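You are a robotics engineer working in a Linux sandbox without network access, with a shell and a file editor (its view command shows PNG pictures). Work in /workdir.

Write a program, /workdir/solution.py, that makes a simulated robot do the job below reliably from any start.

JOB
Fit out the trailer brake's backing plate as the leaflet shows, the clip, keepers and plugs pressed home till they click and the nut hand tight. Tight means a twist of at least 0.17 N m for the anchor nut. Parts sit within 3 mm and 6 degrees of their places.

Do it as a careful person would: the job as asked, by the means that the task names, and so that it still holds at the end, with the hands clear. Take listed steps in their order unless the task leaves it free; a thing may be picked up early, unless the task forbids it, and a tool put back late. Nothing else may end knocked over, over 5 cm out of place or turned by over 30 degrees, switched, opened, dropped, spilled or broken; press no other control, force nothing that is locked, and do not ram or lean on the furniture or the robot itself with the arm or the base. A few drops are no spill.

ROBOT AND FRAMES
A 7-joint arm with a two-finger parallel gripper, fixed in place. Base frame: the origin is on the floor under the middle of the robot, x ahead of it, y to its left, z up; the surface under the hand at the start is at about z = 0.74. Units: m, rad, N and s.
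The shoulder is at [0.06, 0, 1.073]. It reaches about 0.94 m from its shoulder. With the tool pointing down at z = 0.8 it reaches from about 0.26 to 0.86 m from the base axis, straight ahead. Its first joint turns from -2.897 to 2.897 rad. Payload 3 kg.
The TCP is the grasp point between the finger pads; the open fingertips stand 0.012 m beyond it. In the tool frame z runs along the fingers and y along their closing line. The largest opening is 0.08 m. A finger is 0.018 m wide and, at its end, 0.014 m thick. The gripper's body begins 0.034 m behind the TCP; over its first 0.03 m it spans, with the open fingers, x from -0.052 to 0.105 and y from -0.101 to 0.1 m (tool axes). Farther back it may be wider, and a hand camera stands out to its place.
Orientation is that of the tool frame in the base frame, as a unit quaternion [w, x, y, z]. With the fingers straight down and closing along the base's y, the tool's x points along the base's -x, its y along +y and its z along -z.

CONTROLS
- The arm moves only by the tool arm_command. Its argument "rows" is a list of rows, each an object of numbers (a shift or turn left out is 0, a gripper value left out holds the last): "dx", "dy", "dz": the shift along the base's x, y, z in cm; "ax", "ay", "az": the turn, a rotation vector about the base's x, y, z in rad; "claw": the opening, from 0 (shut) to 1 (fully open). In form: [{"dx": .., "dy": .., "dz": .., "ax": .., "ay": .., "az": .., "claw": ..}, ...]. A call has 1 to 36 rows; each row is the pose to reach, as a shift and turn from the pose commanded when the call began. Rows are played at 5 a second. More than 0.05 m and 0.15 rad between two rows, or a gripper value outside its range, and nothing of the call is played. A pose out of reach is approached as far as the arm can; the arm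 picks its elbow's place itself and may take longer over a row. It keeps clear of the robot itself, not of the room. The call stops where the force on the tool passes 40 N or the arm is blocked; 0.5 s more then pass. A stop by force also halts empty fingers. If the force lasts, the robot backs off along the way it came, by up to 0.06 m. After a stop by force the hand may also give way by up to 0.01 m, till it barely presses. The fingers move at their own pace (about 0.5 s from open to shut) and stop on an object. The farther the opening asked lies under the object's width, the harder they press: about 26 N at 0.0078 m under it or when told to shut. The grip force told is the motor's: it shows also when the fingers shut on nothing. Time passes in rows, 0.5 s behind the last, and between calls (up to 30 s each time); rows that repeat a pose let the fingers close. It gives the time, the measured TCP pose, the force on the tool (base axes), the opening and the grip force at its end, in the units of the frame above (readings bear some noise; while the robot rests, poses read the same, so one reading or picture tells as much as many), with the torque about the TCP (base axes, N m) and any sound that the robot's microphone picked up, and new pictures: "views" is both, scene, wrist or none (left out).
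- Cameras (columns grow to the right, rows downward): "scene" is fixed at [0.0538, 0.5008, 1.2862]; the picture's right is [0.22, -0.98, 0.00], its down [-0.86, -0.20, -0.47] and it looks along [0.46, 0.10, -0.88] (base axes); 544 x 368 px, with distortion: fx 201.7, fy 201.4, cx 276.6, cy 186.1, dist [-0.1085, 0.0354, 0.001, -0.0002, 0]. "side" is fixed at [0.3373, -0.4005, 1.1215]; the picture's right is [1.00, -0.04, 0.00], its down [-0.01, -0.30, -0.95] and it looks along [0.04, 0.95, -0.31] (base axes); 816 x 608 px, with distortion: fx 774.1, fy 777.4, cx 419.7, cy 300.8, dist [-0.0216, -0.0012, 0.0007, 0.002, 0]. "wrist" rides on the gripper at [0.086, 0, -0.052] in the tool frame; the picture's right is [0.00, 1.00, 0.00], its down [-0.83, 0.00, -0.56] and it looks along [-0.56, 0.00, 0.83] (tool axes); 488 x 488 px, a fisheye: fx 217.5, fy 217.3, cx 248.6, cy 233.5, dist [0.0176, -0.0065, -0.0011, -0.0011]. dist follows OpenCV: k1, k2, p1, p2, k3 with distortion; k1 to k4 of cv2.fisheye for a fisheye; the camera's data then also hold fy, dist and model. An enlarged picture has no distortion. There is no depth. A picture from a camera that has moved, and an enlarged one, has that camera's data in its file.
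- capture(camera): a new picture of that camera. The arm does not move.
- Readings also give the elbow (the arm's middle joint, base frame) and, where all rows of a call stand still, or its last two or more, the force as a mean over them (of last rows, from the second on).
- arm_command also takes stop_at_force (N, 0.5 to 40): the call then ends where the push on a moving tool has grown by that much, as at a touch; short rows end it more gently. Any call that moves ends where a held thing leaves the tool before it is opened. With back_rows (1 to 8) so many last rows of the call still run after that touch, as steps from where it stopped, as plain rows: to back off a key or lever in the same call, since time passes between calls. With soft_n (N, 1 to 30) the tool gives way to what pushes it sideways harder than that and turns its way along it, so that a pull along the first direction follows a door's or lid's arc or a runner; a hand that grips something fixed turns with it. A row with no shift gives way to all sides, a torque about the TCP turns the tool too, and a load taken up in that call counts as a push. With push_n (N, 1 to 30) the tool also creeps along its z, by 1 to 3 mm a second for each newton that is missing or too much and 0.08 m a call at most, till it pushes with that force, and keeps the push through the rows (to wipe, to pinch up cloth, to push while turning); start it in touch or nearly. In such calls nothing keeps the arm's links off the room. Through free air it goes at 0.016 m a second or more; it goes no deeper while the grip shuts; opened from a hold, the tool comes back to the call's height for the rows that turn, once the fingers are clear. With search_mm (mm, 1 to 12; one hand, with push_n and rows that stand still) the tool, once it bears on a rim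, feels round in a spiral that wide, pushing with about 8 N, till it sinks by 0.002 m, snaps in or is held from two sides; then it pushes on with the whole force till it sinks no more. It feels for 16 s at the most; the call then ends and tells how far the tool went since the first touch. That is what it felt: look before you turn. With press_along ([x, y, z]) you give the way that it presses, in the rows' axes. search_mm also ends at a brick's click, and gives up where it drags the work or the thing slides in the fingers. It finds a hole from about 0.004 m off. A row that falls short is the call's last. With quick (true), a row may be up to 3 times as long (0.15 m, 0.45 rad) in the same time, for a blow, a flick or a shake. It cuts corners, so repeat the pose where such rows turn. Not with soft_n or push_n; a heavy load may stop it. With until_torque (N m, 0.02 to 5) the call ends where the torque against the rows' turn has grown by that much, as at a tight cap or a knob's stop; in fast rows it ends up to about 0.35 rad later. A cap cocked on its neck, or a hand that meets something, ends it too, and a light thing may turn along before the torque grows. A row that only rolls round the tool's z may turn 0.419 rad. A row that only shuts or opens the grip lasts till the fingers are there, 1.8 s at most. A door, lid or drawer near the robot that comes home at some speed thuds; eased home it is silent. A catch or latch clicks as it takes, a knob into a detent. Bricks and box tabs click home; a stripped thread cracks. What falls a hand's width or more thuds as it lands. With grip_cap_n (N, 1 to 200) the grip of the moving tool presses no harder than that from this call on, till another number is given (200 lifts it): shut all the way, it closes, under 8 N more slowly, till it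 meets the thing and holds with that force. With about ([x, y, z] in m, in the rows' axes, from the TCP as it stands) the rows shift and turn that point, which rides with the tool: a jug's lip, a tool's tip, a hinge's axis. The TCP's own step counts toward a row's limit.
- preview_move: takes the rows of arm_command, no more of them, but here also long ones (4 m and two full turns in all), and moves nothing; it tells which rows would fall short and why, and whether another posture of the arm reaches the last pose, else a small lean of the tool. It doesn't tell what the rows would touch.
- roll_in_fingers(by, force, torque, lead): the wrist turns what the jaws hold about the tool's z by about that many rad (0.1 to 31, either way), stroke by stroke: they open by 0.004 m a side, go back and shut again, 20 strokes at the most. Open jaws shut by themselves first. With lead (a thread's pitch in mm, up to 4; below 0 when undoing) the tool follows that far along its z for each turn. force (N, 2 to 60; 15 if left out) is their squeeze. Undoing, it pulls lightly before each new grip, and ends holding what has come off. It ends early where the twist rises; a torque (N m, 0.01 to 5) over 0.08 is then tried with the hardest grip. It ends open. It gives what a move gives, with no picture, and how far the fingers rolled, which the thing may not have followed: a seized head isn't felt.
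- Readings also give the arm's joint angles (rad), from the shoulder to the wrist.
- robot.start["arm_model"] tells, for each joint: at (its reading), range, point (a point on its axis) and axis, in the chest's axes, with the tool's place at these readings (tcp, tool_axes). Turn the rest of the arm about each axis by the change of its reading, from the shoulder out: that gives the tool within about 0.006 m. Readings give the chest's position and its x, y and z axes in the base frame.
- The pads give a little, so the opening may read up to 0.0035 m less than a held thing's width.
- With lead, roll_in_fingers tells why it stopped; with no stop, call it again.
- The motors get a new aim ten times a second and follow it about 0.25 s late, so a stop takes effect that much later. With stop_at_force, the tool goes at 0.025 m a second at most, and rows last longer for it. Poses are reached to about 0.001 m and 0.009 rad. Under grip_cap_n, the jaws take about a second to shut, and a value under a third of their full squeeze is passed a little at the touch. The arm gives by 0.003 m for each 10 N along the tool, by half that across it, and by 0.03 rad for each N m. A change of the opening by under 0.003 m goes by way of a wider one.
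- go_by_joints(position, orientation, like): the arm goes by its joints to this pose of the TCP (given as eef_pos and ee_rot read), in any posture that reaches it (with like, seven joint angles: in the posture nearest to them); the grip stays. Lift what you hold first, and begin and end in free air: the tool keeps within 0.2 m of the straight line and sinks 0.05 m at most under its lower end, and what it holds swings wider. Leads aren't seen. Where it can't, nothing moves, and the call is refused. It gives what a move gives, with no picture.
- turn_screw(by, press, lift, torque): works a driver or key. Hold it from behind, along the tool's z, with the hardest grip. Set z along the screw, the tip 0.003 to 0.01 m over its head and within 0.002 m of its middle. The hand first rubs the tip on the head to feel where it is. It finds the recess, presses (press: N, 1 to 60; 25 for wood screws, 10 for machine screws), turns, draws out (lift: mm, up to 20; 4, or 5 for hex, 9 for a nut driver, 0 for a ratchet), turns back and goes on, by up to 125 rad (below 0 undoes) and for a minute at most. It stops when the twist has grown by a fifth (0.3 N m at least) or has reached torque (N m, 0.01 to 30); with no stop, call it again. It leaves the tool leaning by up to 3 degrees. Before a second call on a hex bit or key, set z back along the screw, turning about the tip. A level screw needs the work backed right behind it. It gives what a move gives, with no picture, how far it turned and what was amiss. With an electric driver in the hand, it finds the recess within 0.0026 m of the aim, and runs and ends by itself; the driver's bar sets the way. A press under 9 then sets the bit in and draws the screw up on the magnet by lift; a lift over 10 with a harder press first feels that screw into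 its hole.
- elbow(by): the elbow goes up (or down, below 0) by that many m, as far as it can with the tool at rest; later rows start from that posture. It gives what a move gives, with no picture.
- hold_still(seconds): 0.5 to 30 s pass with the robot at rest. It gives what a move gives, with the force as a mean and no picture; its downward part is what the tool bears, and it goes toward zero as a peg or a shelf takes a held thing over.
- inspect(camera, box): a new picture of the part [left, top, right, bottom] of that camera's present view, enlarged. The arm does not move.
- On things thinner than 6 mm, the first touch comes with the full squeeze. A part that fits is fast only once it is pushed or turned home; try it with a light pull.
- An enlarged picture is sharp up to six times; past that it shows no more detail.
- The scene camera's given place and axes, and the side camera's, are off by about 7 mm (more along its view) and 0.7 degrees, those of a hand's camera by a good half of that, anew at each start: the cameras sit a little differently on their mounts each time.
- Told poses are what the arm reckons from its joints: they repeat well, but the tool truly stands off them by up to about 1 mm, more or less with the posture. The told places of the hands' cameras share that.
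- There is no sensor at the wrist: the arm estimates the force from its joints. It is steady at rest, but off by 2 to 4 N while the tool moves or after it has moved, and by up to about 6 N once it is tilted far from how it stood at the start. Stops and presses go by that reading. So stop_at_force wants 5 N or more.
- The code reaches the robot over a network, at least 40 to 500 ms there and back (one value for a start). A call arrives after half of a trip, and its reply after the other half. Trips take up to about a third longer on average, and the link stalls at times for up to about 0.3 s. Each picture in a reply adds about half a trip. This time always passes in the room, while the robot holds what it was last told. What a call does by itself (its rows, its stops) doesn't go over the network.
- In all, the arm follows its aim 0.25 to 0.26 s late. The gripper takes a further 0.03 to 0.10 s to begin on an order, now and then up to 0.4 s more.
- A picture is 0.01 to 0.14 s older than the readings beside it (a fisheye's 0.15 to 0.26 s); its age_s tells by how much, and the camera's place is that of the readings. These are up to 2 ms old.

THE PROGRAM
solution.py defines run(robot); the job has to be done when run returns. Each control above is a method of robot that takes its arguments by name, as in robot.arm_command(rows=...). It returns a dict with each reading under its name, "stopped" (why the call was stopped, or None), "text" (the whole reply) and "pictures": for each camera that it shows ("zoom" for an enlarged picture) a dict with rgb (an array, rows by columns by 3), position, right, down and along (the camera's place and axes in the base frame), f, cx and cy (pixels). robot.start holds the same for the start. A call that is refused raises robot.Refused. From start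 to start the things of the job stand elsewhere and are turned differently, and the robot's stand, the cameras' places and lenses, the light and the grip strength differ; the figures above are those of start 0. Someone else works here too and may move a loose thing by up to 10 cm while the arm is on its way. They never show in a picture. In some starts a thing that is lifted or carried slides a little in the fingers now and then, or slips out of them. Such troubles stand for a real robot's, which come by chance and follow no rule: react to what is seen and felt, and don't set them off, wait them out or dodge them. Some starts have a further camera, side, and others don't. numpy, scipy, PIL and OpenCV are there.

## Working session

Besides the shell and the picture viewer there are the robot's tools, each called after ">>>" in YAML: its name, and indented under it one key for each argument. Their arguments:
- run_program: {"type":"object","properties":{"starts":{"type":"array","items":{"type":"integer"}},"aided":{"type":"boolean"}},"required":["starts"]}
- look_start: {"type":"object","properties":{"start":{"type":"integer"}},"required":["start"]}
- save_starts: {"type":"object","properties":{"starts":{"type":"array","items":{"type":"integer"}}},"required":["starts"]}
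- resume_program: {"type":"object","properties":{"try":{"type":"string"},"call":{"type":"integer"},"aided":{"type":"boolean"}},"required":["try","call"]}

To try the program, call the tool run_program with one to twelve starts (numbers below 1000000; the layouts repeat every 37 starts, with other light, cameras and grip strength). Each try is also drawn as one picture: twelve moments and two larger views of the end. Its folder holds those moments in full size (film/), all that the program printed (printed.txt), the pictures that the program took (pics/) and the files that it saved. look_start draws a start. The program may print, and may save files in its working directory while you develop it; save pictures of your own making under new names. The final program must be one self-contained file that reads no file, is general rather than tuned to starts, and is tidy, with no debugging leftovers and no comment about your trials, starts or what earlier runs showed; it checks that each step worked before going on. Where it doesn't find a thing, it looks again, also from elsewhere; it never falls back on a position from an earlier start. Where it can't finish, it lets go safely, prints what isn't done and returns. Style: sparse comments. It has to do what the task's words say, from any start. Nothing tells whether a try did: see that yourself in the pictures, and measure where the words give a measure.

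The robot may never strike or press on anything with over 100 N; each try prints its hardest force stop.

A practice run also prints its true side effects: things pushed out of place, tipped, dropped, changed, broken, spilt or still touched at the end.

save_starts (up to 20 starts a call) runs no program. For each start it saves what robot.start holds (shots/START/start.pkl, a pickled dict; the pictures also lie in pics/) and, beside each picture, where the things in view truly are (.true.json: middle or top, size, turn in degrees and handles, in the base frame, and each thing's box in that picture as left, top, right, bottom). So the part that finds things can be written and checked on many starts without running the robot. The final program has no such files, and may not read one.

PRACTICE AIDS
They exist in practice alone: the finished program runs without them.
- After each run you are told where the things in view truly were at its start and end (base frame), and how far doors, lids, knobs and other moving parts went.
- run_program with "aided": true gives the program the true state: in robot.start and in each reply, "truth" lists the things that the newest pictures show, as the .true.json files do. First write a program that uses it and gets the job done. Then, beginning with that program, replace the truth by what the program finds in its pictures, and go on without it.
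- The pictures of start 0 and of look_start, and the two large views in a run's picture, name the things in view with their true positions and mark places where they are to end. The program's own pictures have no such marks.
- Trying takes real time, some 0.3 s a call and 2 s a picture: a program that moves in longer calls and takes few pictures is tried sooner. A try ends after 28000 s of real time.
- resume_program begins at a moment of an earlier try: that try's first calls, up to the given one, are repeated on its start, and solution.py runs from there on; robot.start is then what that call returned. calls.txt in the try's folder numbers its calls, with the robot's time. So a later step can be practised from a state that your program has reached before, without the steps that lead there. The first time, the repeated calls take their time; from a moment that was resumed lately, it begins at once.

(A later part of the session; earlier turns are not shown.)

>>> run_program:
  starts: [25,26,27,28,29,30,31,32,33,34,35,36]

```text
start 25: the program ran to its end; ended at 2253 s after 1159 calls; force stops 1, the hardest at 40 N; side effects: none; picture: runs/018_start25/film.png
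truly, at the start (base frame, m): curved magnet lever middle [0.294, 0.509, 0.782], turned -45.0 degrees; short green spring middle [0.073, 0.479, 0.755], turned -168.0 degrees; round brake magnet middle [0.093, 0.409, 0.759], turned -25.0 degrees; brown lined brake shoe middle [0.169, 0.687, 0.766], turned 62.0 degrees; grey lined brake shoe middle [0.619, 0.15, 0.769], turned -45.0 degrees; star wheel adjuster middle [0.6, -0.014, 0.763], turned 47.0 degrees; spring seat middle [0.589, 0.302, 0.76], turned -45.0 degrees; red hold down spring middle [0.571, 0.267, 0.76], turned -134.0 degrees; spring seat middle [0.622, 0.269, 0.76], turned -45.0 degrees; red hold down spring middle [0.719, 0.073, 0.748], turned 45.0 degrees; wide anchor washer middle [0.424, 0.134, 0.759], turned -45.0 degrees; white magnet clip middle [0.204, 0.253, 0.747], turned -59.0 degrees; gold spring keeper middle [0.725, 0.266, 0.746], turned 116.0 degrees; rubber blanking plug middle [0.472, 0.185, 0.759], turned -45.0 degrees; gold spring keeper middle [0.257, 0.24, 0.754], turned -68.0 degrees; rubber blanking plug middle [0.407, 0.039, 0.751], turned -48.0 degrees
truly, at the end (base frame, m): curved magnet lever middle [0.371, 0.362, 0.786], turned -45.0 degrees; short green spring middle [0.349, 0.3, 0.775], turned 148.0 degrees; round brake magnet middle [0.349, 0.3, 0.791], turned -70.0 degrees; brown lined brake shoe middle [0.345, 0.397, 0.781], turned -45.0 degrees; grey lined brake shoe middle [0.446, 0.295, 0.781], turned -44.0 degrees; star wheel adjuster middle [0.319, 0.27, 0.779], turned 135.0 degrees; spring seat middle [0.323, 0.413, 0.786], turned -10.0 degrees; red hold down spring middle [0.463, 0.273, 0.8], turned -79.0 degrees; spring seat middle [0.463, 0.273,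 0.786], turned -126.0 degrees; red hold down spring middle [0.323, 0.413, 0.8], turned -170.0 degrees; wide anchor washer middle [0.465, 0.415, 0.785], turned 39.0 degrees; white magnet clip middle [0.349, 0.3, 0.809], turned -80.0 degrees; gold spring keeper middle [0.463, 0.273, 0.817], turned 121.0 degrees; rubber blanking plug middle [0.423, 0.289, 0.772], turned -141.0 degrees; gold spring keeper middle [0.323, 0.413, 0.817], turned 87.0 degrees; rubber blanking plug middle [0.454, 0.332, 0.772], turned 104.0 degrees

start 26: the program ran to its end; ended at 962 s after 461 calls; force stops 0; side effects: none; picture: runs/018_start26/film.png
truly, at the start (base frame, m): curved magnet lever middle [0.435, 0.367, 0.782], turned -45.0 degrees; short green spring middle [0.263, 0.178, 0.746], turned 3.0 degrees; round brake magnet middle [0.239, 0.341, 0.759], turned -26.0 degrees; brown lined brake shoe middle [0.359, 0.512, 0.769], turned -21.0 degrees; grey lined brake shoe middle [0.76, 0.009, 0.769], turned -45.0 degrees; star wheel adjuster middle [0.672, -0.185, 0.763], turned -65.0 degrees; spring seat middle [0.73, 0.161, 0.76], turned -45.0 degrees; red hold down spring middle [0.876, 0.012, 0.76], turned -114.0 degrees; spring seat middle [0.764, 0.127, 0.76], turned -45.0 degrees; red hold down spring middle [0.717, 0.249, 0.751], turned 175.0 degrees; wide anchor washer middle [0.566, -0.007, 0.759], turned -45.0 degrees; white magnet clip middle [0.296, 0.366, 0.756], turned -67.0 degrees; gold spring keeper middle [0.616, 0.366, 0.746], turned -138.0 degrees; rubber blanking plug middle [0.703, 0.129, 0.759], turned -29.0 degrees; gold spring keeper middle [0.803, -0.073, 0.754], turned 122.0 degrees; rubber blanking plug middle [0.846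, -0.048, 0.758], turned -8.0 degrees
truly, at the end (base frame, m): curved magnet lever middle [0.512, 0.22, 0.786], turned -45.0 degrees; short green spring middle [0.492, 0.159, 0.775], turned -53.0 degrees; round brake magnet middle [0.491, 0.159, 0.791], turned -51.0 degrees; brown lined brake shoe middle [0.486, 0.254, 0.781], turned -45.0 degrees; grey lined brake shoe middle [0.588, 0.154, 0.781], turned -44.0 degrees; star wheel adjuster middle [0.462, 0.127, 0.779], turned -45.0 degrees; spring seat middle [0.464, 0.271, 0.786], turned -40.0 degrees; red hold down spring middle [0.605, 0.131, 0.8], turned -31.0 degrees; spring seat middle [0.604, 0.132, 0.786], turned 90.0 degrees; red hold down spring middle [0.465, 0.272, 0.8], turned 90.0 degrees; wide anchor washer middle [0.606, 0.273, 0.785], turned 40.0 degrees; white magnet clip middle [0.491, 0.159, 0.809], turned -112.0 degrees; gold spring keeper middle [0.464, 0.271, 0.817], turned 177.0 degrees; rubber blanking plug middle [0.595, 0.191, 0.771], turned -64.0 degrees; gold spring keeper middle [0.604, 0.131, 0.817], turned 56.0 degrees; rubber blanking plug middle [0.565, 0.148, 0.772], turned 97.0 degrees

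start 27: the program ran to its end; ended at 867 s after 429 calls; force stops 0; side effects: none; picture: runs/018_start27/film.png
truly, at the start (base frame, m): curved magnet lever middle [0.435, 0.438, 0.782], turned -45.0 degrees; short green spring middle [0.256, 0.549, 0.755], turned 170.0 degrees; round brake magnet middle [0.232, 0.397, 0.759], turned 32.0 degrees; brown lined brake shoe middle [0.348, 0.506, 0.769], turned -45.0 degrees; grey lined brake shoe middle [0.818, 0.032, 0.769], turned -176.0 degrees; star wheel adjuster middle [0.448, 0.077, 0.754], turned 142.0 degrees; spring seat middle [0.73, 0.231, 0.76], turned -45.0 degrees; red hold down spring middle [0.833, 0.246, 0.751], turned 28.0 degrees; spring seat middle [0.764, 0.198, 0.76], turned -45.0 degrees; red hold down spring middle [0.687, -0.076, 0.76], turned 132.0 degrees; wide anchor washer middle [0.566, 0.064, 0.759], turned -45.0 degrees; white magnet clip middle [0.301, 0.26, 0.756], turned 140.0 degrees; gold spring keeper middle [0.71, -0.153, 0.746], turned -170.0 degrees; rubber blanking plug middle [0.533, -0.014, 0.751], turned 131.0 degrees; gold spring keeper middle [0.704, 0.175, 0.754], turned -52.0 degrees; rubber blanking plug middle [0.724, 0.32, 0.749], turned -134.0 degrees
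truly, at the end (base frame, m): curved magnet lever middle [0.513, 0.291, 0.786], turned -45.0 degrees; short green spring middle [0.491, 0.23, 0.775], turned 77.0 degrees; round brake magnet middle [0.492, 0.23, 0.791], turned -13.0 degrees; brown lined brake shoe middle [0.486, 0.325, 0.781], turned -45.0 degrees; grey lined brake shoe middle [0.588, 0.224, 0.781], turned -45.0 degrees; star wheel adjuster middle [0.461, 0.199, 0.779], turned 135.0 degrees; spring seat middle [0.464, 0.342, 0.786], turned -40.0 degrees; red hold down spring middle [0.604, 0.202, 0.8], turned -27.0 degrees; spring seat middle [0.603, 0.202, 0.786], turned -120.0 degrees; red hold down spring middle [0.465, 0.343, 0.8], turned 47.0 degrees; wide anchor washer middle [0.606, 0.344, 0.785], turned 40.0 degrees; white magnet clip middle [0.492, 0.23, 0.809], turned 115.0 degrees; gold spring keeper middle [0.604, 0.202, 0.817], turned -145.0 degrees; rubber blanking plug middle [0.595, 0.261, 0.772], turned -99.0 degrees; gold spring keeper middle [0.464, 0.342, 0.817], turned 3.0 degrees; rubber blanking plug middle [0.565, 0.218, 0.771], turned -59.0 degrees

start 28: the program ran to its end; ended at 855 s after 434 calls; force stops 0; side effects: none; picture: runs/018_start28/film.png
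truly, at the start (base frame, m): curved magnet lever middle [0.4, 0.403, 0.782], turned -45.0 degrees; short green spring middle [0.438, 0.054, 0.755], turned -35.0 degrees; round brake magnet middle [0.328, 0.138, 0.756], turned 173.0 degrees; brown lined brake shoe middle [0.243, 0.528, 0.769], turned 158.0 degrees; grey lined brake shoe middle [0.823, -0.029, 0.766], turned 171.0 degrees; star wheel adjuster middle [0.56, -0.054, 0.763], turned 120.0 degrees; spring seat middle [0.695, 0.196, 0.76], turned -45.0 degrees; red hold down spring middle [0.492, -0.004, 0.76], turned -133.0 degrees; spring seat middle [0.728, 0.163, 0.76], turned -45.0 degrees; red hold down spring middle [0.619, -0.031, 0.76], turned -31.0 degrees; wide anchor washer middle [0.53, 0.028, 0.759], turned -45.0 degrees; white magnet clip middle [0.234, 0.332, 0.756], turned 159.0 degrees; gold spring keeper middle [0.735, 0.232, 0.746], turned 180.0 degrees; rubber blanking plug middle [0.713, 0.077, 0.758], turned -139.0 degrees; gold spring keeper middle [0.644, 0.329, 0.746], turned -69.0 degrees; rubber blanking plug middle [0.655, -0.091, 0.758], turned -100.0 degrees
truly, at the end (base frame, m): curved magnet lever middle [0.477, 0.257, 0.786], turned -46.0 degrees; short green spring middle [0.455, 0.195, 0.775], turned 20.0 degrees; round brake magnet middle [0.455, 0.195, 0.791], turned -152.0 degrees; brown lined brake shoe middle [0.451, 0.291, 0.781], turned -45.0 degrees; grey lined brake shoe middle [0.553, 0.189, 0.781], turned -45.0 degrees; star wheel adjuster middle [0.425, 0.164, 0.779], turned 135.0 degrees; spring seat middle [0.428, 0.307, 0.786], turned 150.0 degrees; red hold down spring middle [0.43, 0.306, 0.8], turned -28.0 degrees; spring seat middle [0.569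, 0.166, 0.786], turned -120.0 degrees; red hold down spring middle [0.568, 0.168, 0.8], turned -15.0 degrees; wide anchor washer middle [0.571, 0.31, 0.785], turned 40.0 degrees; white magnet clip middle [0.455, 0.196, 0.809], turned 105.0 degrees; gold spring keeper middle [0.428, 0.307, 0.817], turned -65.0 degrees; rubber blanking plug middle [0.529, 0.183, 0.772], turned -65.0 degrees; gold spring keeper middle [0.569, 0.167, 0.817], turned -126.0 degrees; rubber blanking plug middle [0.56, 0.226, 0.771], turned 116.0 degrees

start 29: the program ran to its end; ended at 1008 s after 511 calls; force stops 0; side effects: none; picture: runs/018_start29/film.png
truly, at the start (base frame, m): curved magnet lever middle [0.435, 0.509, 0.782], turned -45.0 degrees; short green spring middle [0.264, 0.349, 0.751], turned 30.0 degrees; round brake magnet middle [0.218, 0.408, 0.759], turned -130.0 degrees; brown lined brake shoe middle [0.26, 0.63, 0.77], turned -42.0 degrees; grey lined brake shoe middle [0.863, 0.117, 0.767], turned -77.0 degrees; star wheel adjuster middle [0.693, -0.046, 0.763], turned -24.0 degrees; spring seat middle [0.73, 0.302, 0.76], turned -45.0 degrees; red hold down spring middle [0.765, 0.348, 0.748], turned 138.0 degrees; spring seat middle [0.764, 0.269, 0.76], turned -45.0 degrees; red hold down spring middle [0.424, 0.21, 0.76], turned 160.0 degrees; wide anchor washer middle [0.566, 0.134, 0.759], turned -45.0 degrees; white magnet clip middle [0.297, 0.535, 0.756], turned 77.0 degrees; gold spring keeper middle [0.566, 0.062, 0.754], turned 121.0 degrees; rubber blanking plug middle [0.508, 0.081, 0.749], turned 87.0 degrees; gold spring keeper middle [0.872, 0.335, 0.746], turned -97.0 degrees; rubber blanking plug middle [0.486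, 0.121, 0.75], turned -43.0 degrees
truly, at the end (base frame, m): curved magnet lever middle [0.513, 0.362, 0.786], turned -44.0 degrees; short green spring middle [0.492, 0.301, 0.775], turned 92.0 degrees; round brake magnet middle [0.493, 0.3, 0.791], turned -87.0 degrees; brown lined brake shoe middle [0.486, 0.397, 0.781], turned -45.0 degrees; grey lined brake shoe middle [0.588, 0.295, 0.781], turned -44.0 degrees; star wheel adjuster middle [0.461, 0.27, 0.779], turned -44.0 degrees; spring seat middle [0.464, 0.413, 0.786], turned 139.0 degrees; red hold down spring middle [0.605, 0.273, 0.8], turned 159.0 degrees; spring seat middle [0.605, 0.273, 0.786], turned 40.0 degrees; red hold down spring middle [0.464, 0.413, 0.8], turned 84.0 degrees; wide anchor washer middle [0.606, 0.415, 0.785], turned 10.0 degrees; white magnet clip middle [0.493, 0.3, 0.809], turned 32.0 degrees; gold spring keeper middle [0.464, 0.413, 0.817], turned 106.0 degrees; rubber blanking plug middle [0.565, 0.289, 0.771], turned 162.0 degrees; gold spring keeper middle [0.604, 0.273, 0.817], turned -12.0 degrees; rubber blanking plug middle [0.595, 0.332, 0.772], turned 17.0 degrees

start 30: the program ran to its end; ended at 777 s after 496 calls; force stops 0; side effects: none; picture: runs/018_start30/film.png
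truly, at the start (base frame, m): curved magnet lever middle [0.435, 0.509, 0.782], turned -45.0 degrees; short green spring middle [0.339, 0.436, 0.755], turned -73.0 degrees; round brake magnet middle [0.205, 0.41, 0.758], turned -108.0 degrees; brown lined brake shoe middle [0.325, 0.609, 0.769], turned -66.0 degrees; grey lined brake shoe middle [0.826, 0.156, 0.769], turned -36.0 degrees; star wheel adjuster middle [0.647, 0.031, 0.767], turned -45.0 degrees; spring seat middle [0.73, 0.302, 0.76], turned -45.0 degrees; red hold down spring middle [0.695, 0.427, 0.751], turned -46.0 degrees; spring seat middle [0.764, 0.269, 0.76], turned -45.0 degrees; red hold down spring middle [0.66, 0.112, 0.76], turned 145.0 degrees; wide anchor washer middle [0.566, 0.134, 0.759], turned -45.0 degrees; white magnet clip middle [0.346, 0.235, 0.747], turned -85.0 degrees; gold spring keeper middle [0.708, -0.008, 0.754], turned 100.0 degrees; rubber blanking plug middle [0.679, 0.058, 0.758], turned 55.0 degrees; gold spring keeper middle [0.778, 0.343, 0.746], turned -141.0 degrees; rubber blanking plug middle [0.429, 0.175, 0.749], turned 137.0 degrees
truly, at the end (base frame, m): curved magnet lever middle [0.512, 0.363, 0.786], turned -45.0 degrees; short green spring middle [0.49, 0.302, 0.775], turned -70.0 degrees; round brake magnet middle [0.491, 0.302, 0.791], turned 133.0 degrees; brown lined brake shoe middle [0.486, 0.397, 0.781], turned -45.0 degrees; grey lined brake shoe middle [0.587, 0.295, 0.781], turned -44.0 degrees; star wheel adjuster middle [0.46, 0.271, 0.779], turned -46.0 degrees; spring seat middle [0.464, 0.413, 0.786], turned -41.0 degrees; red hold down spring middle [0.695, 0.427, 0.751], turned -46.0 degrees; spring seat middle [0.604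, 0.273, 0.786], turned -121.0 degrees; red hold down spring middle [0.66, 0.112, 0.76], turned 145.0 degrees; wide anchor washer middle [0.566, 0.134, 0.759], turned -45.0 degrees; white magnet clip middle [0.491, 0.302, 0.809], turned -91.0 degrees; gold spring keeper middle [0.708, -0.008, 0.754], turned 100.0 degrees; rubber blanking plug middle [0.565, 0.289, 0.771], turned 130.0 degrees; gold spring keeper middle [0.778, 0.343, 0.746], turned -141.0 degrees; rubber blanking plug middle [0.595, 0.332, 0.771], turned 71.0 degrees
Traceback (most recent call last):
  File "/workdir/devrun.py", line 75, in play
    job.fit(step)
    ~~~~~~~^^^^^^
  File "/workdir/src/f_job.py", line 586, in fit
    part, views = self.find(step.kind)
                  ~~~~~~~~~^^^^^^^^^^^
  File "/workdir/src/f_job.py", line 264, in find
    raise Stuck(f"no {kind.name} was found")
sol.Stuck: no seat was found

start 31: the program ran to its end; ended at 1040 s after 527 calls; force stops 0; side effects: none; picture: runs/018_start31/film.png
truly, at the start (base frame, m): curved magnet lever middle [0.223, 0.65, 0.782], turned -45.0 degrees; short green spring middle [0.068, 0.499, 0.755], turned 126.0 degrees; round brake magnet middle [0.0, 0.578, 0.759], turned -19.0 degrees; brown lined brake shoe middle [0.136, 0.718, 0.769], turned -45.0 degrees; grey lined brake shoe middle [0.652, 0.359, 0.766], turned 125.0 degrees; star wheel adjuster middle [0.408, 0.161, 0.763], turned 148.0 degrees; spring seat middle [0.518, 0.443, 0.76], turned -45.0 degrees; red hold down spring middle [0.514, 0.544, 0.751], turned -92.0 degrees; spring seat middle [0.552, 0.41, 0.76], turned -45.0 degrees; red hold down spring middle [0.607, 0.455, 0.751], turned -148.0 degrees; wide anchor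 washer middle [0.354, 0.276, 0.759], turned -45.0 degrees; white magnet clip middle [0.091, 0.835, 0.747], turned 128.0 degrees; gold spring keeper middle [0.425, 0.325, 0.754], turned 88.0 degrees; rubber blanking plug middle [0.564, 0.488, 0.751], turned -24.0 degrees; gold spring keeper middle [0.585, 0.174, 0.751], turned 25.0 degrees; rubber blanking plug middle [0.512, 0.226, 0.758], turned 106.0 degrees
truly, at the end (base frame, m): curved magnet lever middle [0.3, 0.503, 0.786], turned -45.0 degrees; short green spring middle [0.279, 0.442, 0.775], turned 77.0 degrees; round brake magnet middle [0.278, 0.442, 0.791], turned -34.0 degrees; brown lined brake shoe middle [0.274, 0.538, 0.781], turned -45.0 degrees; grey lined brake shoe middle [0.376, 0.437, 0.781], turned -45.0 degrees; star wheel adjuster middle [0.249, 0.411, 0.779], turned -44.0 degrees; spring seat middle [0.251, 0.554, 0.786], turned 170.0 degrees; red hold down spring middle [0.251, 0.555, 0.8], turned -37.0 degrees; spring seat middle [0.392, 0.415, 0.786], turned 30.0 degrees; red hold down spring middle [0.392, 0.415, 0.8], turned 157.0 degrees; wide anchor washer middle [0.394, 0.557, 0.785], turned 40.0 degrees; white magnet clip middle [0.279, 0.442, 0.809], turned 103.0 degrees; gold spring keeper middle [0.392, 0.414, 0.817], turned -132.0 degrees; rubber blanking plug middle [0.353, 0.431, 0.771], turned 46.0 degrees; gold spring keeper middle [0.252, 0.554, 0.817], turned -3.0 degrees; rubber blanking plug middle [0.383, 0.474, 0.771], turned 162.0 degrees

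start 32: the program ran to its end; ended at 984 s after 518 calls; force stops 0; side effects: none; picture: runs/018_start32/film.png
truly, at the start (base frame, m): curved magnet lever middle [0.294, 0.579, 0.782], turned -45.0 degrees; short green spring middle [0.235, 0.289, 0.746], turned -162.0 degrees; round brake magnet middle [0.08, 0.46, 0.757], turned 116.0 degrees; brown lined brake shoe middle [0.246, 0.748, 0.767], turned 122.0 degrees; grey lined brake shoe middle [0.684, 0.176, 0.769], turned -30.0 degrees; star wheel adjuster middle [0.505, 0.102, 0.767], turned -45.0 degrees; spring seat middle [0.589, 0.373, 0.76], turned -45.0 degrees; red hold down spring middle [0.539, 0.522, 0.751], turned -176.0 degrees; spring seat middle [0.622, 0.339, 0.76], turned -45.0 degrees; red hold down spring middle [0.739, 0.353, 0.751], turned 40.0 degrees; wide anchor washer middle [0.424, 0.205, 0.759], turned -45.0 degrees; white magnet clip middle [0.347, 0.228, 0.756], turned -168.0 degrees; gold spring keeper middle [0.54, 0.205, 0.754], turned -35.0 degrees; rubber blanking plug middle [0.175, 0.4, 0.758], turned 123.0 degrees; gold spring keeper middle [0.591, 0.461, 0.746], turned -51.0 degrees; rubber blanking plug middle [0.614, 0.272, 0.758], turned 180.0 degrees
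truly, at the end (base frame, m): curved magnet lever middle [0.371, 0.432, 0.786], turned -44.0 degrees; short green spring middle [0.351, 0.371, 0.775], turned -162.0 degrees; round brake magnet middle [0.351, 0.371, 0.791], turned 53.0 degrees; brown lined brake shoe middle [0.345, 0.467, 0.781], turned -45.0 degrees; grey lined brake shoe middle [0.446, 0.366, 0.781], turned -45.0 degrees; star wheel adjuster middle [0.319, 0.34, 0.779], turned -45.0 degrees; spring seat middle [0.323, 0.483, 0.786], turned -30.0 degrees; red hold down spring middle [0.323, 0.484, 0.8], turned -81.0 degrees; spring seat middle [0.463, 0.343, 0.786], turned 79.0 degrees; red hold down spring middle [0.463, 0.344, 0.8], turned -35.0 degrees; wide anchor washer middle [0.465, 0.485, 0.785], turned 40.0 degrees; white magnet clip middle [0.351, 0.37, 0.809], turned -162.0 degrees; gold spring keeper middle [0.323, 0.484, 0.817], turned -51.0 degrees; rubber blanking plug middle [0.454, 0.403, 0.771], turned -93.0 degrees; gold spring keeper middle [0.463, 0.343, 0.817], turned -93.0 degrees; rubber blanking plug middle [0.424, 0.36, 0.771], turned -175.0 degrees

start 33: the program ran to its end; ended at 899 s after 427 calls; force stops 0; side effects: none; picture: runs/018_start33/film.png
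truly, at the start (base frame, m): curved magnet lever middle [0.223, 0.65, 0.782], turned -45.0 degrees; short green spring middle [0.118, 0.442, 0.755], turned -37.0 degrees; round brake magnet middle [0.046, 0.582, 0.759], turned 100.0 degrees; brown lined brake shoe middle [0.102, 0.775, 0.769], turned 148.0 degrees; grey lined brake shoe middle [0.621, 0.231, 0.766], turned 14.0 degrees; star wheel adjuster middle [0.484, 0.105, 0.763], turned 109.0 degrees; spring seat middle [0.518, 0.443, 0.76], turned -45.0 degrees; red hold down spring middle [0.368, 0.214, 0.76], turned 95.0 degrees; spring seat middle [0.552, 0.41, 0.76], turned -45.0 degrees; red hold down spring middle [0.692, 0.473, 0.751], turned 121.0 degrees; wide anchor washer middle [0.354, 0.276, 0.759], turned -45.0 degrees; white magnet clip middle [0.368, 0.683, 0.747], turned -98.0 degrees; gold spring keeper middle [0.503, 0.53, 0.75], turned -143.0 degrees; rubber blanking plug middle [0.465, 0.194, 0.758], turned -158.0 degrees; gold spring keeper middle [0.162, 0.351, 0.746], turned -84.0 degrees; rubber blanking plug middle [0.456, 0.279, 0.758], turned -115.0 degrees
truly, at the end (base frame, m): curved magnet lever middle [0.3, 0.503, 0.786], turned -45.0 degrees; short green spring middle [0.279, 0.442, 0.775], turned -23.0 degrees; round brake magnet middle [0.279, 0.442, 0.791], turned 45.0 degrees; brown lined brake shoe middle [0.275, 0.538, 0.781], turned -45.0 degrees; grey lined brake shoe middle [0.376, 0.437, 0.781], turned -44.0 degrees; star wheel adjuster middle [0.248, 0.411, 0.779], turned 135.0 degrees; spring seat middle [0.252, 0.555, 0.786], turned -10.0 degrees; red hold down spring middle [0.252, 0.555, 0.8], turned 20.0 degrees; spring seat middle [0.392, 0.414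, 0.786], turned -130.0 degrees; red hold down spring middle [0.391, 0.415, 0.8], turned -14.0 degrees; wide anchor washer middle [0.394, 0.557, 0.785], turned 38.0 degrees; white magnet clip middle [0.279, 0.442, 0.809], turned -113.0 degrees; gold spring keeper middle [0.392, 0.414, 0.817], turned 93.0 degrees; rubber blanking plug middle [0.383, 0.474, 0.772], turned 168.0 degrees; gold spring keeper middle [0.252, 0.554, 0.817], turned -139.0 degrees; rubber blanking plug middle [0.353, 0.431, 0.772], turned -48.0 degrees

start 34: the program ran to its end; ended at 947 s after 480 calls; force stops 0; side effects: none; picture: runs/018_start34/film.png
truly, at the start (base frame, m): curved magnet lever middle [0.435, 0.438, 0.782], turned -45.0 degrees; short green spring middle [0.402, 0.133, 0.751], turned 135.0 degrees; round brake magnet middle [0.242, 0.478, 0.759], turned 146.0 degrees; brown lined brake shoe middle [0.33, 0.61, 0.767], turned 68.0 degrees; grey lined brake shoe middle [0.76, 0.08, 0.769], turned -45.0 degrees; star wheel adjuster middle [0.607, -0.043, 0.763], turned -139.0 degrees; spring seat middle [0.73, 0.231, 0.76], turned -45.0 degrees; red hold down spring middle [0.87, 0.286, 0.751], turned 74.0 degrees; spring seat middle [0.764, 0.198, 0.76], turned -45.0 degrees; red hold down spring middle [0.48, 0.057, 0.751], turned 89.0 degrees; wide anchor washer middle [0.566, 0.064, 0.759], turned -45.0 degrees; white magnet clip middle [0.194, 0.367, 0.756], turned -25.0 degrees; gold spring keeper middle [0.653, 0.153, 0.754], turned -45.0 degrees; rubber blanking plug middle [0.63, -0.12, 0.749], turned -70.0 degrees; gold spring keeper middle [0.432, 0.091, 0.746], turned -20.0 degrees; rubber blanking plug middle [0.827, -0.033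, 0.751], turned -135.0 degrees
truly, at the end (base frame, m): curved magnet lever middle [0.513, 0.292, 0.786], turned -45.0 degrees; short green spring middle [0.493, 0.231, 0.775], turned -39.0 degrees; round brake magnet middle [0.492, 0.23, 0.791], turned 131.0 degrees; brown lined brake shoe middle [0.487, 0.326, 0.781], turned -45.0 degrees; grey lined brake shoe middle [0.588, 0.224, 0.781], turned -45.0 degrees; star wheel adjuster middle [0.46, 0.198, 0.779], turned -45.0 degrees; spring seat middle [0.464, 0.342, 0.786], turned -40.0 degrees; red hold down spring middle [0.604, 0.202, 0.8], turned 45.0 degrees; spring seat middle [0.605, 0.202, 0.786], turned -100.0 degrees; red hold down spring middle [0.465, 0.342, 0.8], turned 4.0 degrees; wide anchor washer middle [0.606, 0.344, 0.785], turned 40.0 degrees; white magnet clip middle [0.492, 0.23, 0.809], turned -80.0 degrees; gold spring keeper middle [0.604, 0.202, 0.817], turned -40.0 degrees; rubber blanking plug middle [0.595, 0.261, 0.771], turned 14.0 degrees; gold spring keeper middle [0.464, 0.342, 0.817], turned -75.0 degrees; rubber blanking plug middle [0.565, 0.218, 0.772], turned 97.0 degrees

start 35: the program ran to its end; ended at 1165 s after 561 calls; force stops 0; side effects: none; picture: runs/018_start35/film.png
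truly, at the start (base frame, m): curved magnet lever middle [0.257, 0.569, 0.774], turned -54.0 degrees; short green spring middle [0.195, 0.267, 0.751], turned -46.0 degrees; round brake magnet middle [0.119, 0.395, 0.759], turned -8.0 degrees; brown lined brake shoe middle [0.155, 0.701, 0.765], turned 114.0 degrees; grey lined brake shoe middle [0.619, 0.15, 0.769], turned -45.0 degrees; star wheel adjuster middle [0.518, -0.062, 0.754], turned -38.0 degrees; spring seat middle [0.589, 0.302, 0.76], turned -45.0 degrees; red hold down spring middle [0.256, 0.188, 0.751], turned 145.0 degrees; spring seat middle [0.622, 0.269, 0.76], turned -45.0 degrees; red hold down spring middle [0.657, 0.016, 0.748], turned -135.0 degrees; wide anchor washer middle [0.424, 0.134, 0.759], turned -45.0 degrees; white magnet clip middle [0.333, 0.133, 0.749], turned 134.0 degrees; gold spring keeper middle [0.662, 0.329, 0.746], turned 178.0 degrees; rubber blanking plug middle [0.564, 0.216, 0.758], turned 15.0 degrees; gold spring keeper middle [0.426, 0.01, 0.745], turned 47.0 degrees; rubber blanking plug middle [0.459, 0.083, 0.758], turned -74.0 degrees
truly, at the end (base frame, m): curved magnet lever middle [0.371, 0.363, 0.786], turned -47.0 degrees; short green spring middle [0.348, 0.301, 0.775], turned -94.0 degrees; round brake magnet middle [0.349, 0.302, 0.791], turned -64.0 degrees; brown lined brake shoe middle [0.345, 0.397, 0.781], turned -45.0 degrees; grey lined brake shoe middle [0.446, 0.295, 0.781], turned -44.0 degrees; star wheel adjuster middle [0.319, 0.27, 0.779], turned -45.0 degrees; spring seat middle [0.323, 0.413, 0.786], turned -30.0 degrees; red hold down spring middle [0.323, 0.413, 0.8], turned -130.0 degrees; spring seat middle [0.463,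 0.272, 0.786], turned -140.0 degrees; red hold down spring middle [0.462, 0.273, 0.8], turned -110.0 degrees; wide anchor washer middle [0.464, 0.415, 0.785], turned 40.0 degrees; white magnet clip middle [0.348, 0.302, 0.809], turned 153.0 degrees; gold spring keeper middle [0.463, 0.273, 0.817], turned 142.0 degrees; rubber blanking plug middle [0.423, 0.289, 0.772], turned 69.0 degrees; gold spring keeper middle [0.323, 0.413, 0.817], turned -92.0 degrees; rubber blanking plug middle [0.454, 0.332, 0.771], turned -50.0 degrees

start 36: the program ran to its end; ended at 1112 s after 466 calls; force stops 0; side effects: none; picture: runs/018_start36/film.png
truly, at the start (base frame, m): curved magnet lever middle [0.471, 0.332, 0.782], turned -45.0 degrees; short green spring middle [0.4, 0.068, 0.751], turned 167.0 degrees; round brake magnet middle [0.471, -0.002, 0.757], turned -59.0 degrees; brown lined brake shoe middle [0.365, 0.487, 0.767], turned 54.0 degrees; grey lined brake shoe middle [0.796, -0.026, 0.769], turned -45.0 degrees; star wheel adjuster middle [0.742, -0.182, 0.763], turned -42.0 degrees; spring seat middle [0.766, 0.125, 0.76], turned -45.0 degrees; red hold down spring middle [0.801, 0.184, 0.751], turned -132.0 degrees; spring seat middle [0.799, 0.092, 0.76], turned -45.0 degrees; red hold down spring middle [0.609, -0.104, 0.76], turned -85.0 degrees; wide anchor washer middle [0.601, -0.042, 0.759], turned -45.0 degrees; white magnet clip middle [0.35, 0.36, 0.756], turned -93.0 degrees; gold spring keeper middle [0.901, -0.079, 0.75], turned -98.0 degrees; rubber blanking plug middle [0.757, 0.072, 0.758], turned -134.0 degrees; gold spring keeper middle [0.802, -0.249, 0.746], turned 21.0 degrees; rubber blanking plug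 middle [0.875, 0.137, 0.749], turned -121.0 degrees
truly, at the end (base frame, m): curved magnet lever middle [0.548, 0.185, 0.786], turned -45.0 degrees; short green spring middle [0.528, 0.124, 0.775], turned 172.0 degrees; round brake magnet middle [0.527, 0.124, 0.791], turned 58.0 degrees; brown lined brake shoe middle [0.522, 0.22, 0.781], turned -45.0 degrees; grey lined brake shoe middle [0.623, 0.118, 0.781], turned -44.0 degrees; star wheel adjuster middle [0.495, 0.092, 0.779], turned -45.0 degrees; spring seat middle [0.499, 0.236, 0.786], turned 153.0 degrees; red hold down spring middle [0.639, 0.096, 0.8], turned -57.0 degrees; spring seat middle [0.639, 0.096, 0.786], turned -120.0 degrees; red hold down spring middle [0.5, 0.235, 0.8], turned 1.0 degrees; wide anchor washer middle [0.642, 0.238, 0.785], turned 39.0 degrees; white magnet clip middle [0.527, 0.123, 0.809], turned -129.0 degrees; gold spring keeper middle [0.639, 0.096, 0.817], turned -128.0 degrees; rubber blanking plug middle [0.63, 0.155, 0.771], turned 79.0 degrees; gold spring keeper middle [0.499, 0.236, 0.817], turned 5.0 degrees; rubber blanking plug middle [0.6, 0.112, 0.772], turned 173.0 degrees
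```

```bash
cd /workdir; python3 summ.py '018_start30' 150 | head -50; python3 summ.py '018_start25' 150 | head -90
```

```text
##### runs/018_start30
  34 39 stock 16 grey
0  40 63 pregrasp 0.64 shift [0.9 -1.7 -0.5] astray 2.03 tool tilt 0.60 hold [-0.0 -59.9 13.2] open 26.00
0  40 63 no take True
0  61 102 pregrasp 0.70 shift [2.0 0.2 -0.4] astray 1.82 tool tilt 12.00 hold [0.6 -59.9 15.0] open 26.00
2  104 168 examine magnet [('magnet', (0.27))] moved [-1.2 -7.7 -1.3] tilt 180.00 gap 0.13
2  128 202 stock 17 grey
3  153 240 examine clip [('clip', (-0.03)), ('plug', (0.06)), ('seat', (-0.04)), ('nut', (-0.02))] moved [10.3 -1.6 1.2] tilt 90.00 gap 0.05
3  173 256 stock 17 brow
3  189 288 inserted [-0.1 -0.4 9.0 0.4 0.2 2.0] stopped in row 7: the force on the tool changed by as much as was asked
4  203 314 in hand 0.88 [0.7 -0.0 3.2 -13.3 -3.6 10.6] 7.80
4  210 324 inserted [0.2 0.1 35.3 0.6 1.0 0.2] stopped in row 8: the force on the tool changed by as much as was asked
4  211 328 inserted [0.4 0.2 2.1 0.1 2.9 0.2] stopped in row 17: the force on the tool changed by as much as was asked
5  220 344 pregrasp 0.77 shift [1.7 -1.5 0.4] astray 2.18 tool tilt 1.10 hold [-0.0 121.7 35.2] open 15.00
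5  220 344 no take True
5  226 356 pregrasp 0.75 shift [1.7 -1.0 -0.9] astray 2.15 tool tilt 1.30 hold [-0.0 121.7 35.2] open 15.00
5  239 375 inserted [-0.4 -0.9 38.2 -1.7 4.5 1.0] stopped in row 8: the force on the tool changed by as much as was asked
5  240 376 inserted [-0.3 -0.7 38.5 0.9 3.2 -0.9] stopped in row 4: the force on the tool changed by as much as was asked
5  241 381 felt [-1.4 -1.8 -0.1 14.3 -11.3 -17.3] stopped in row 2: it sank and bears again, or is held from two sides
10  358 554 inserted [-0.1 -0.5 20.7 3.5 -2.4 2.4] stopped in row 12: the force on the tool changed by as much as was asked
10  359 557 inserted [0.3 -0.5 2.1 -0.7 8.1 -3.9] None [2.1 -4.4 7.2]
10  362 560 check -0.00 0.19 [0.1 -0.1 -0.1 0.1 0.1 0.0]
10  366 570 examine seat [('seat', (0.33))] moved [2.0 1.9 1.7] tilt 0.00 gap 1.99
10  368 573 pregrasp 0.25 shift [0.4 0.3 -0.6] astray 0.66 tool tilt 0.00 hold [0.0 -0.0 10.6] open 29.90
10  368 573 no take True
10  372 580 examine seat [('seat', (0.1))] moved [4.4 -7.2 22.0] tilt 90.00 gap -18.54
10  396 610 examine seat [('seat', (0.26)), ('nut', (0.2))] moved [-9.5 -4.0 1.2] tilt 71.60 gap 0.87
10  404 621 on plate [-31.7 -116.4 11.5] 70.40 0.37
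10  408 645 examine seat [('seat', (0.18))] moved [-6.1 -6.7 -1.1] tilt 63.80 gap -0.51
10  408 645 on plate [-23.4 -32.6 11.2] 77.20 0.33
10  413 654 examine seat [('seat', (0.21))] moved [-3.2 -0.2 -0.1] tilt 77.10 gap -0.01
10  413 654 on plate [-40.7 -11.5 11.2] 78.80 0.32
10  418 662 examine seat [('seat', (0.13))] moved [6.8 -2.1 -1.5] tilt 52.70 gap -0.52
10  418 662 on plate [-47.9 52.6 10.9] 90.00 0.29
10  423 670 examine seat [('seat', (0.17))] moved [1.7 5.2 2.1] tilt 68.90 gap 1.94
10  423 670 stock 16 wash
10  447 695 examine seat [('seat', (0.25)), ('nut', (0.24))] moved [1.9 -3.3 0.1] tilt 82.00 gap 0.21
10  454 702 on plate [31.0 -118.1 11.0] 66.90 0.42
10  458 726 examine seat [('seat', (0.15))] moved [-1.6 6.6 0.1] tilt 67.50 gap -20.41
10  458 726 on plate [-35.8 16.1 11.0] 90.00 0.38
10  462 732 examine seat [('seat', (0.23))] moved [-6.7 -3.8 0.3] tilt 60.80 gap 0.40
10  462 732 on plate [-46.4 13.2 18.7] 83.80 0.34
10  466 739 examine seat [('seat', (0.2))] moved [9.7 -4.8 -7.7] tilt 62.00 gap 0.18
10  466 739 on plate [57.5 149.7 -4.9] 69.60 0.33
10  470 746 examine seat [('seat', (0.19)), ('nut', (0.11))] moved [4.3 6.8 -4.2] tilt 70.50 gap 0.55
10  470 746 stock 16 wash
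10  491 762 stock 17 wash
10  496 776 examine seat [('seat', (0.2)), ('nut', (0.13))] moved [-5.2 4.2 -0.2] tilt 90.00 gap -0.00
10  raise Stuck(f"no {kind.name} was found")
10 sol.Stuck: no seat was found
##### runs/018_start25
0  47 82 travel failed stopped in row 11: the held thing left the tool
0  48 84 lost lever [-57.9 -16.0 67.0]
0  76 120 on plate [-84.5 15.7 44.0] 3.70 0.52
0  80 142 on plate [-98.5 27.5 25.4] 0.70 0.32
0  84 151 stock 17 grey
3  160 286 travel failed stopped in row 9: the held thing left the tool
3  161 288 lost clip [0.7 -57.5 74.5]
3  185 325 examine clip [('clip', (0.36)), ('plug', (0.21)), ('seat', (0.36)), ('nut', (0.36))] moved [1.1 -5.4 8.6] tilt 108.20 gap 9.15
3  193 339 on plate [-21.9 -102.4 6.7] 0.00 0.51
3  197 363 examine clip [('clip', (0.49))] moved [0.1 0.7 0.8] tilt 0.00 gap 0.74
3  197 363 on plate [15.0 24.7 -2.8] 90.00 0.36
3  201 371 examine clip [('clip', (0.23))] moved [-0.5 2.3 0.2] tilt 90.00 gap 0.12
3  201 371 on plate [-1.2 25.4 -2.7] 90.00 0.35
3  205 377 examine clip [('clip', (0.2))] moved [0.1 -0.1 2.9] tilt 62.60 gap 0.83
3  205 377 on plate [75.7 -1.5 8.9] 90.00 0.29
3  209 384 examine clip [('clip', (0.2))] moved [7.3 5.1 2.3] tilt 53.60 gap 0.05
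3  209 384 stock 17 grey
3  213 391 examine clip [('clip', (0.52))] moved [0.2 0.0 -0.1] tilt 0.00 gap 0.61
3  213 391 no take False
3  236 416 stock 17 clip
3  240 431 examine clip [('clip', (0.5))] moved [0.2 -0.1 0.2] tilt 0.00 gap 0.84
3  240 431 no take False
3  240 431 nudge (True, array([-27.69728523, 11.52650592, -0.00721664]), 0.0)
3  245 447 nudge down [0.4 0.6 3.3 2.0 0.6 0.9] stopped in row 9: the force on the tool changed by as much as was asked
3  250 456 examine clip [('clip', (0.5))] moved [-0.0 0.1 -0.0] tilt 0.00 gap 0.80
3  250 456 no take False
3  250 456 nudge (True, array([-27.69728523, 11.52650592, -0.00721664]), 0.0)
3  255 471 nudge down [0.0 0.2 3.4 2.5 1.6 -2.5] stopped in row 8: the force on the tool changed by as much as was asked
3  260 479 examine clip [('clip', (0.49))] moved [0.2 -0.1 -0.2] tilt 0.00 gap 0.60
3  260 479 no take False
3  260 479 nudge (True, array([-41.54592784, 17.28975889, -0.01082496]), 0.0)
3  265 494 nudge down [-0.3 -0.2 3.4 1.8 1.6 4.5] stopped in row 7: the force on the tool changed by as much as was asked
3  270 502 examine clip [('clip', (0.49))] moved [0.1 0.1 -0.1] tilt 0.00 gap 0.53
3  270 502 no take False
3  270 502 nudge (True, array([-27.69728523, 11.52650592, -0.00721664]), 0.0)
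3  276 522 nudge down [-0.6 -0.1 3.3 -2.1 -9.9 5.0] stopped in row 7: the force on the tool changed by as much as was asked
3  283 532 examine clip [('clip', (0.49))] moved [-0.2 0.4 0.0] tilt 0.00 gap 0.55
3  283 532 no take False
3  283 532 nudge (True, array([-27.69728523, 11.52650592, -0.00721664]), 0.0)
3  288 550 nudge down [-0.4 -0.1 3.1 -1.4 3.2 1.7] stopped in row 7: the force on the tool changed by as much as was asked
3  295 560 examine clip [('clip', (0.49))] moved [0.2 -0.1 0.0] tilt 0.00 gap 0.55
3  295 560 no take False
3  295 560 nudge (True, array([-41.54592784, 17.28975889, -0.01082496]), 0.0)
3  300 574 nudge down [-0.5 -0.7 3.3 8.1 2.5 -0.0] stopped in row 7: the force on the tool changed by as much as was asked
3  305 582 examine clip [('clip', (0.47))] moved [-0.1 -0.1 0.3] tilt 0.00 gap 0.81
3  305 582 no take False
3  305 582 nudge (True, array([-21.24839647, -21.17795167, 0.00321122]), 0.0)
3  310 597 nudge down [0.4 0.9 3.3 0.0 -1.2 1.0] stopped in row 7: the force on the tool changed by as much as was asked
3  317 608 examine clip [('clip', (0.5))] moved [0.2 0.1 -0.0] tilt 0.00 gap 0.79
3  317 608 no take False
3  317 608 nudge (True, array([-27.69728523, 11.52650592, -0.00721664]), 17.2)
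3  322 625 nudge down [0.7 0.0 2.2 -0.4 1.4 5.4] stopped in row 10: the force on the tool changed by as much as was asked
3  323 628 nudge along [-12.4 30.7 2.2 -0.4 1.4 5.4] None
3  328 638 examine clip [('clip', (0.51))] moved [-5.1 15.4 1.0] tilt 0.00 gap 0.96
4  357 692 travel failed stopped in row 11: the held thing left the tool
4  358 694 lost brown shoe [-254.0 29.5 115.1]
4  378 711 stock 17 grey
4  386 740 take failed [-0.4 -0.6 2.8 0.4 5.0 -1.9] stopped in row 11: the force on the tool changed by as much as was asked
4  387 742 no take True
4  398 766 in hand 0.80 [0.7 0.1 2.8 -3.6 6.2 2.3] 7.80
5  422 814 in hand 0.76 [-0.5 -0.4 3.4 2.8 -15.0 2.0] 7.70
5  432 831 check 0.46 0.71 [0.4 -1.6 -0.3 0.0 -3.5 6.0]
6  453 874 examine plug [('plug', (0.45)), ('seat', (0.25)), ('nut', (0.18))] moved [1.1 -3.8 6.9] tilt 0.00 gap -0.31
6  478 907 stock 17 wash
6  483 916 no take False
6  503 936 stock 17 plug
6  515 965 in hand 0.82 [-0.7 -0.2 2.8 -0.1 -6.0 0.0] 20.90
7  550 1035 no take False
7  550 1035 nudge (np.False_, array([-13.84864261, 5.76325296, -0.00360832]), 0.0)
7  555 1050 nudge down [-0.6 0.4 0.1 0.6 0.3 -9.0] None
7  556 1052 nudge along [-1.7 4.1 -0.3 -6.1 -2.5 -9.0] stopped in row 4: the force on the tool changed by as much as was asked
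7  561 1060 examine plug [('plug', (0.45)), ('seat', (0.32)), ('nut', (0.2))] moved [1.3 -3.6 6.7] tilt 0.00 gap -0.36
7  581 1080 stock 17 wash
7  585 1093 no take False
7  605 1112 stock 17 plug
7  610 1126 no take False
7  610 1126 nudge (np.False_, array([-10.62419824, -10.58897584, 0.00160561]), 0.0)
7  616 1146 nudge down [0.2 0.1 0.2 -3.2 -0.5 -0.8] None
7  617 1148 nudge along [-10.1 -0.1 -0.0 -1.8 -1.9 -0.8] stopped in row 6: the force on the tool changed by as much as was asked
7  623 1159 examine plug [('plug', (0.43)), ('seat', (0.2)), ('nut', (0.14))] moved [6.4 -3.4 7.0] tilt 0.00 gap -0.22
7  644 1180 stock 17 wash
7  649 1193 no take False
7  669 1213 stock 17 plug
7  673 1224 no take False
7  673 1224 nudge (np.False_, array([ -0.02490606, -14.99997869, 0.0043673 ]), 0.0)
7  678 1237 nudge down [0.0 0.2 0.2 -1.2 -8.5 -1.1] None
7  679 1238 nudge along [-4.1 -3.8 1.5 5.9 -9.9 0.8] stopped in row 5: the force on the tool changed by as much as was asked
7  684 1247 no take False
7  684 1247 nudge (np.False_, array([-13.86770489, -5.7172337 , -0.00026573]), 0.0)Exception ignored on flushing sys.stdout:
BrokenPipeError: [Errno 32] Broken pipe
```

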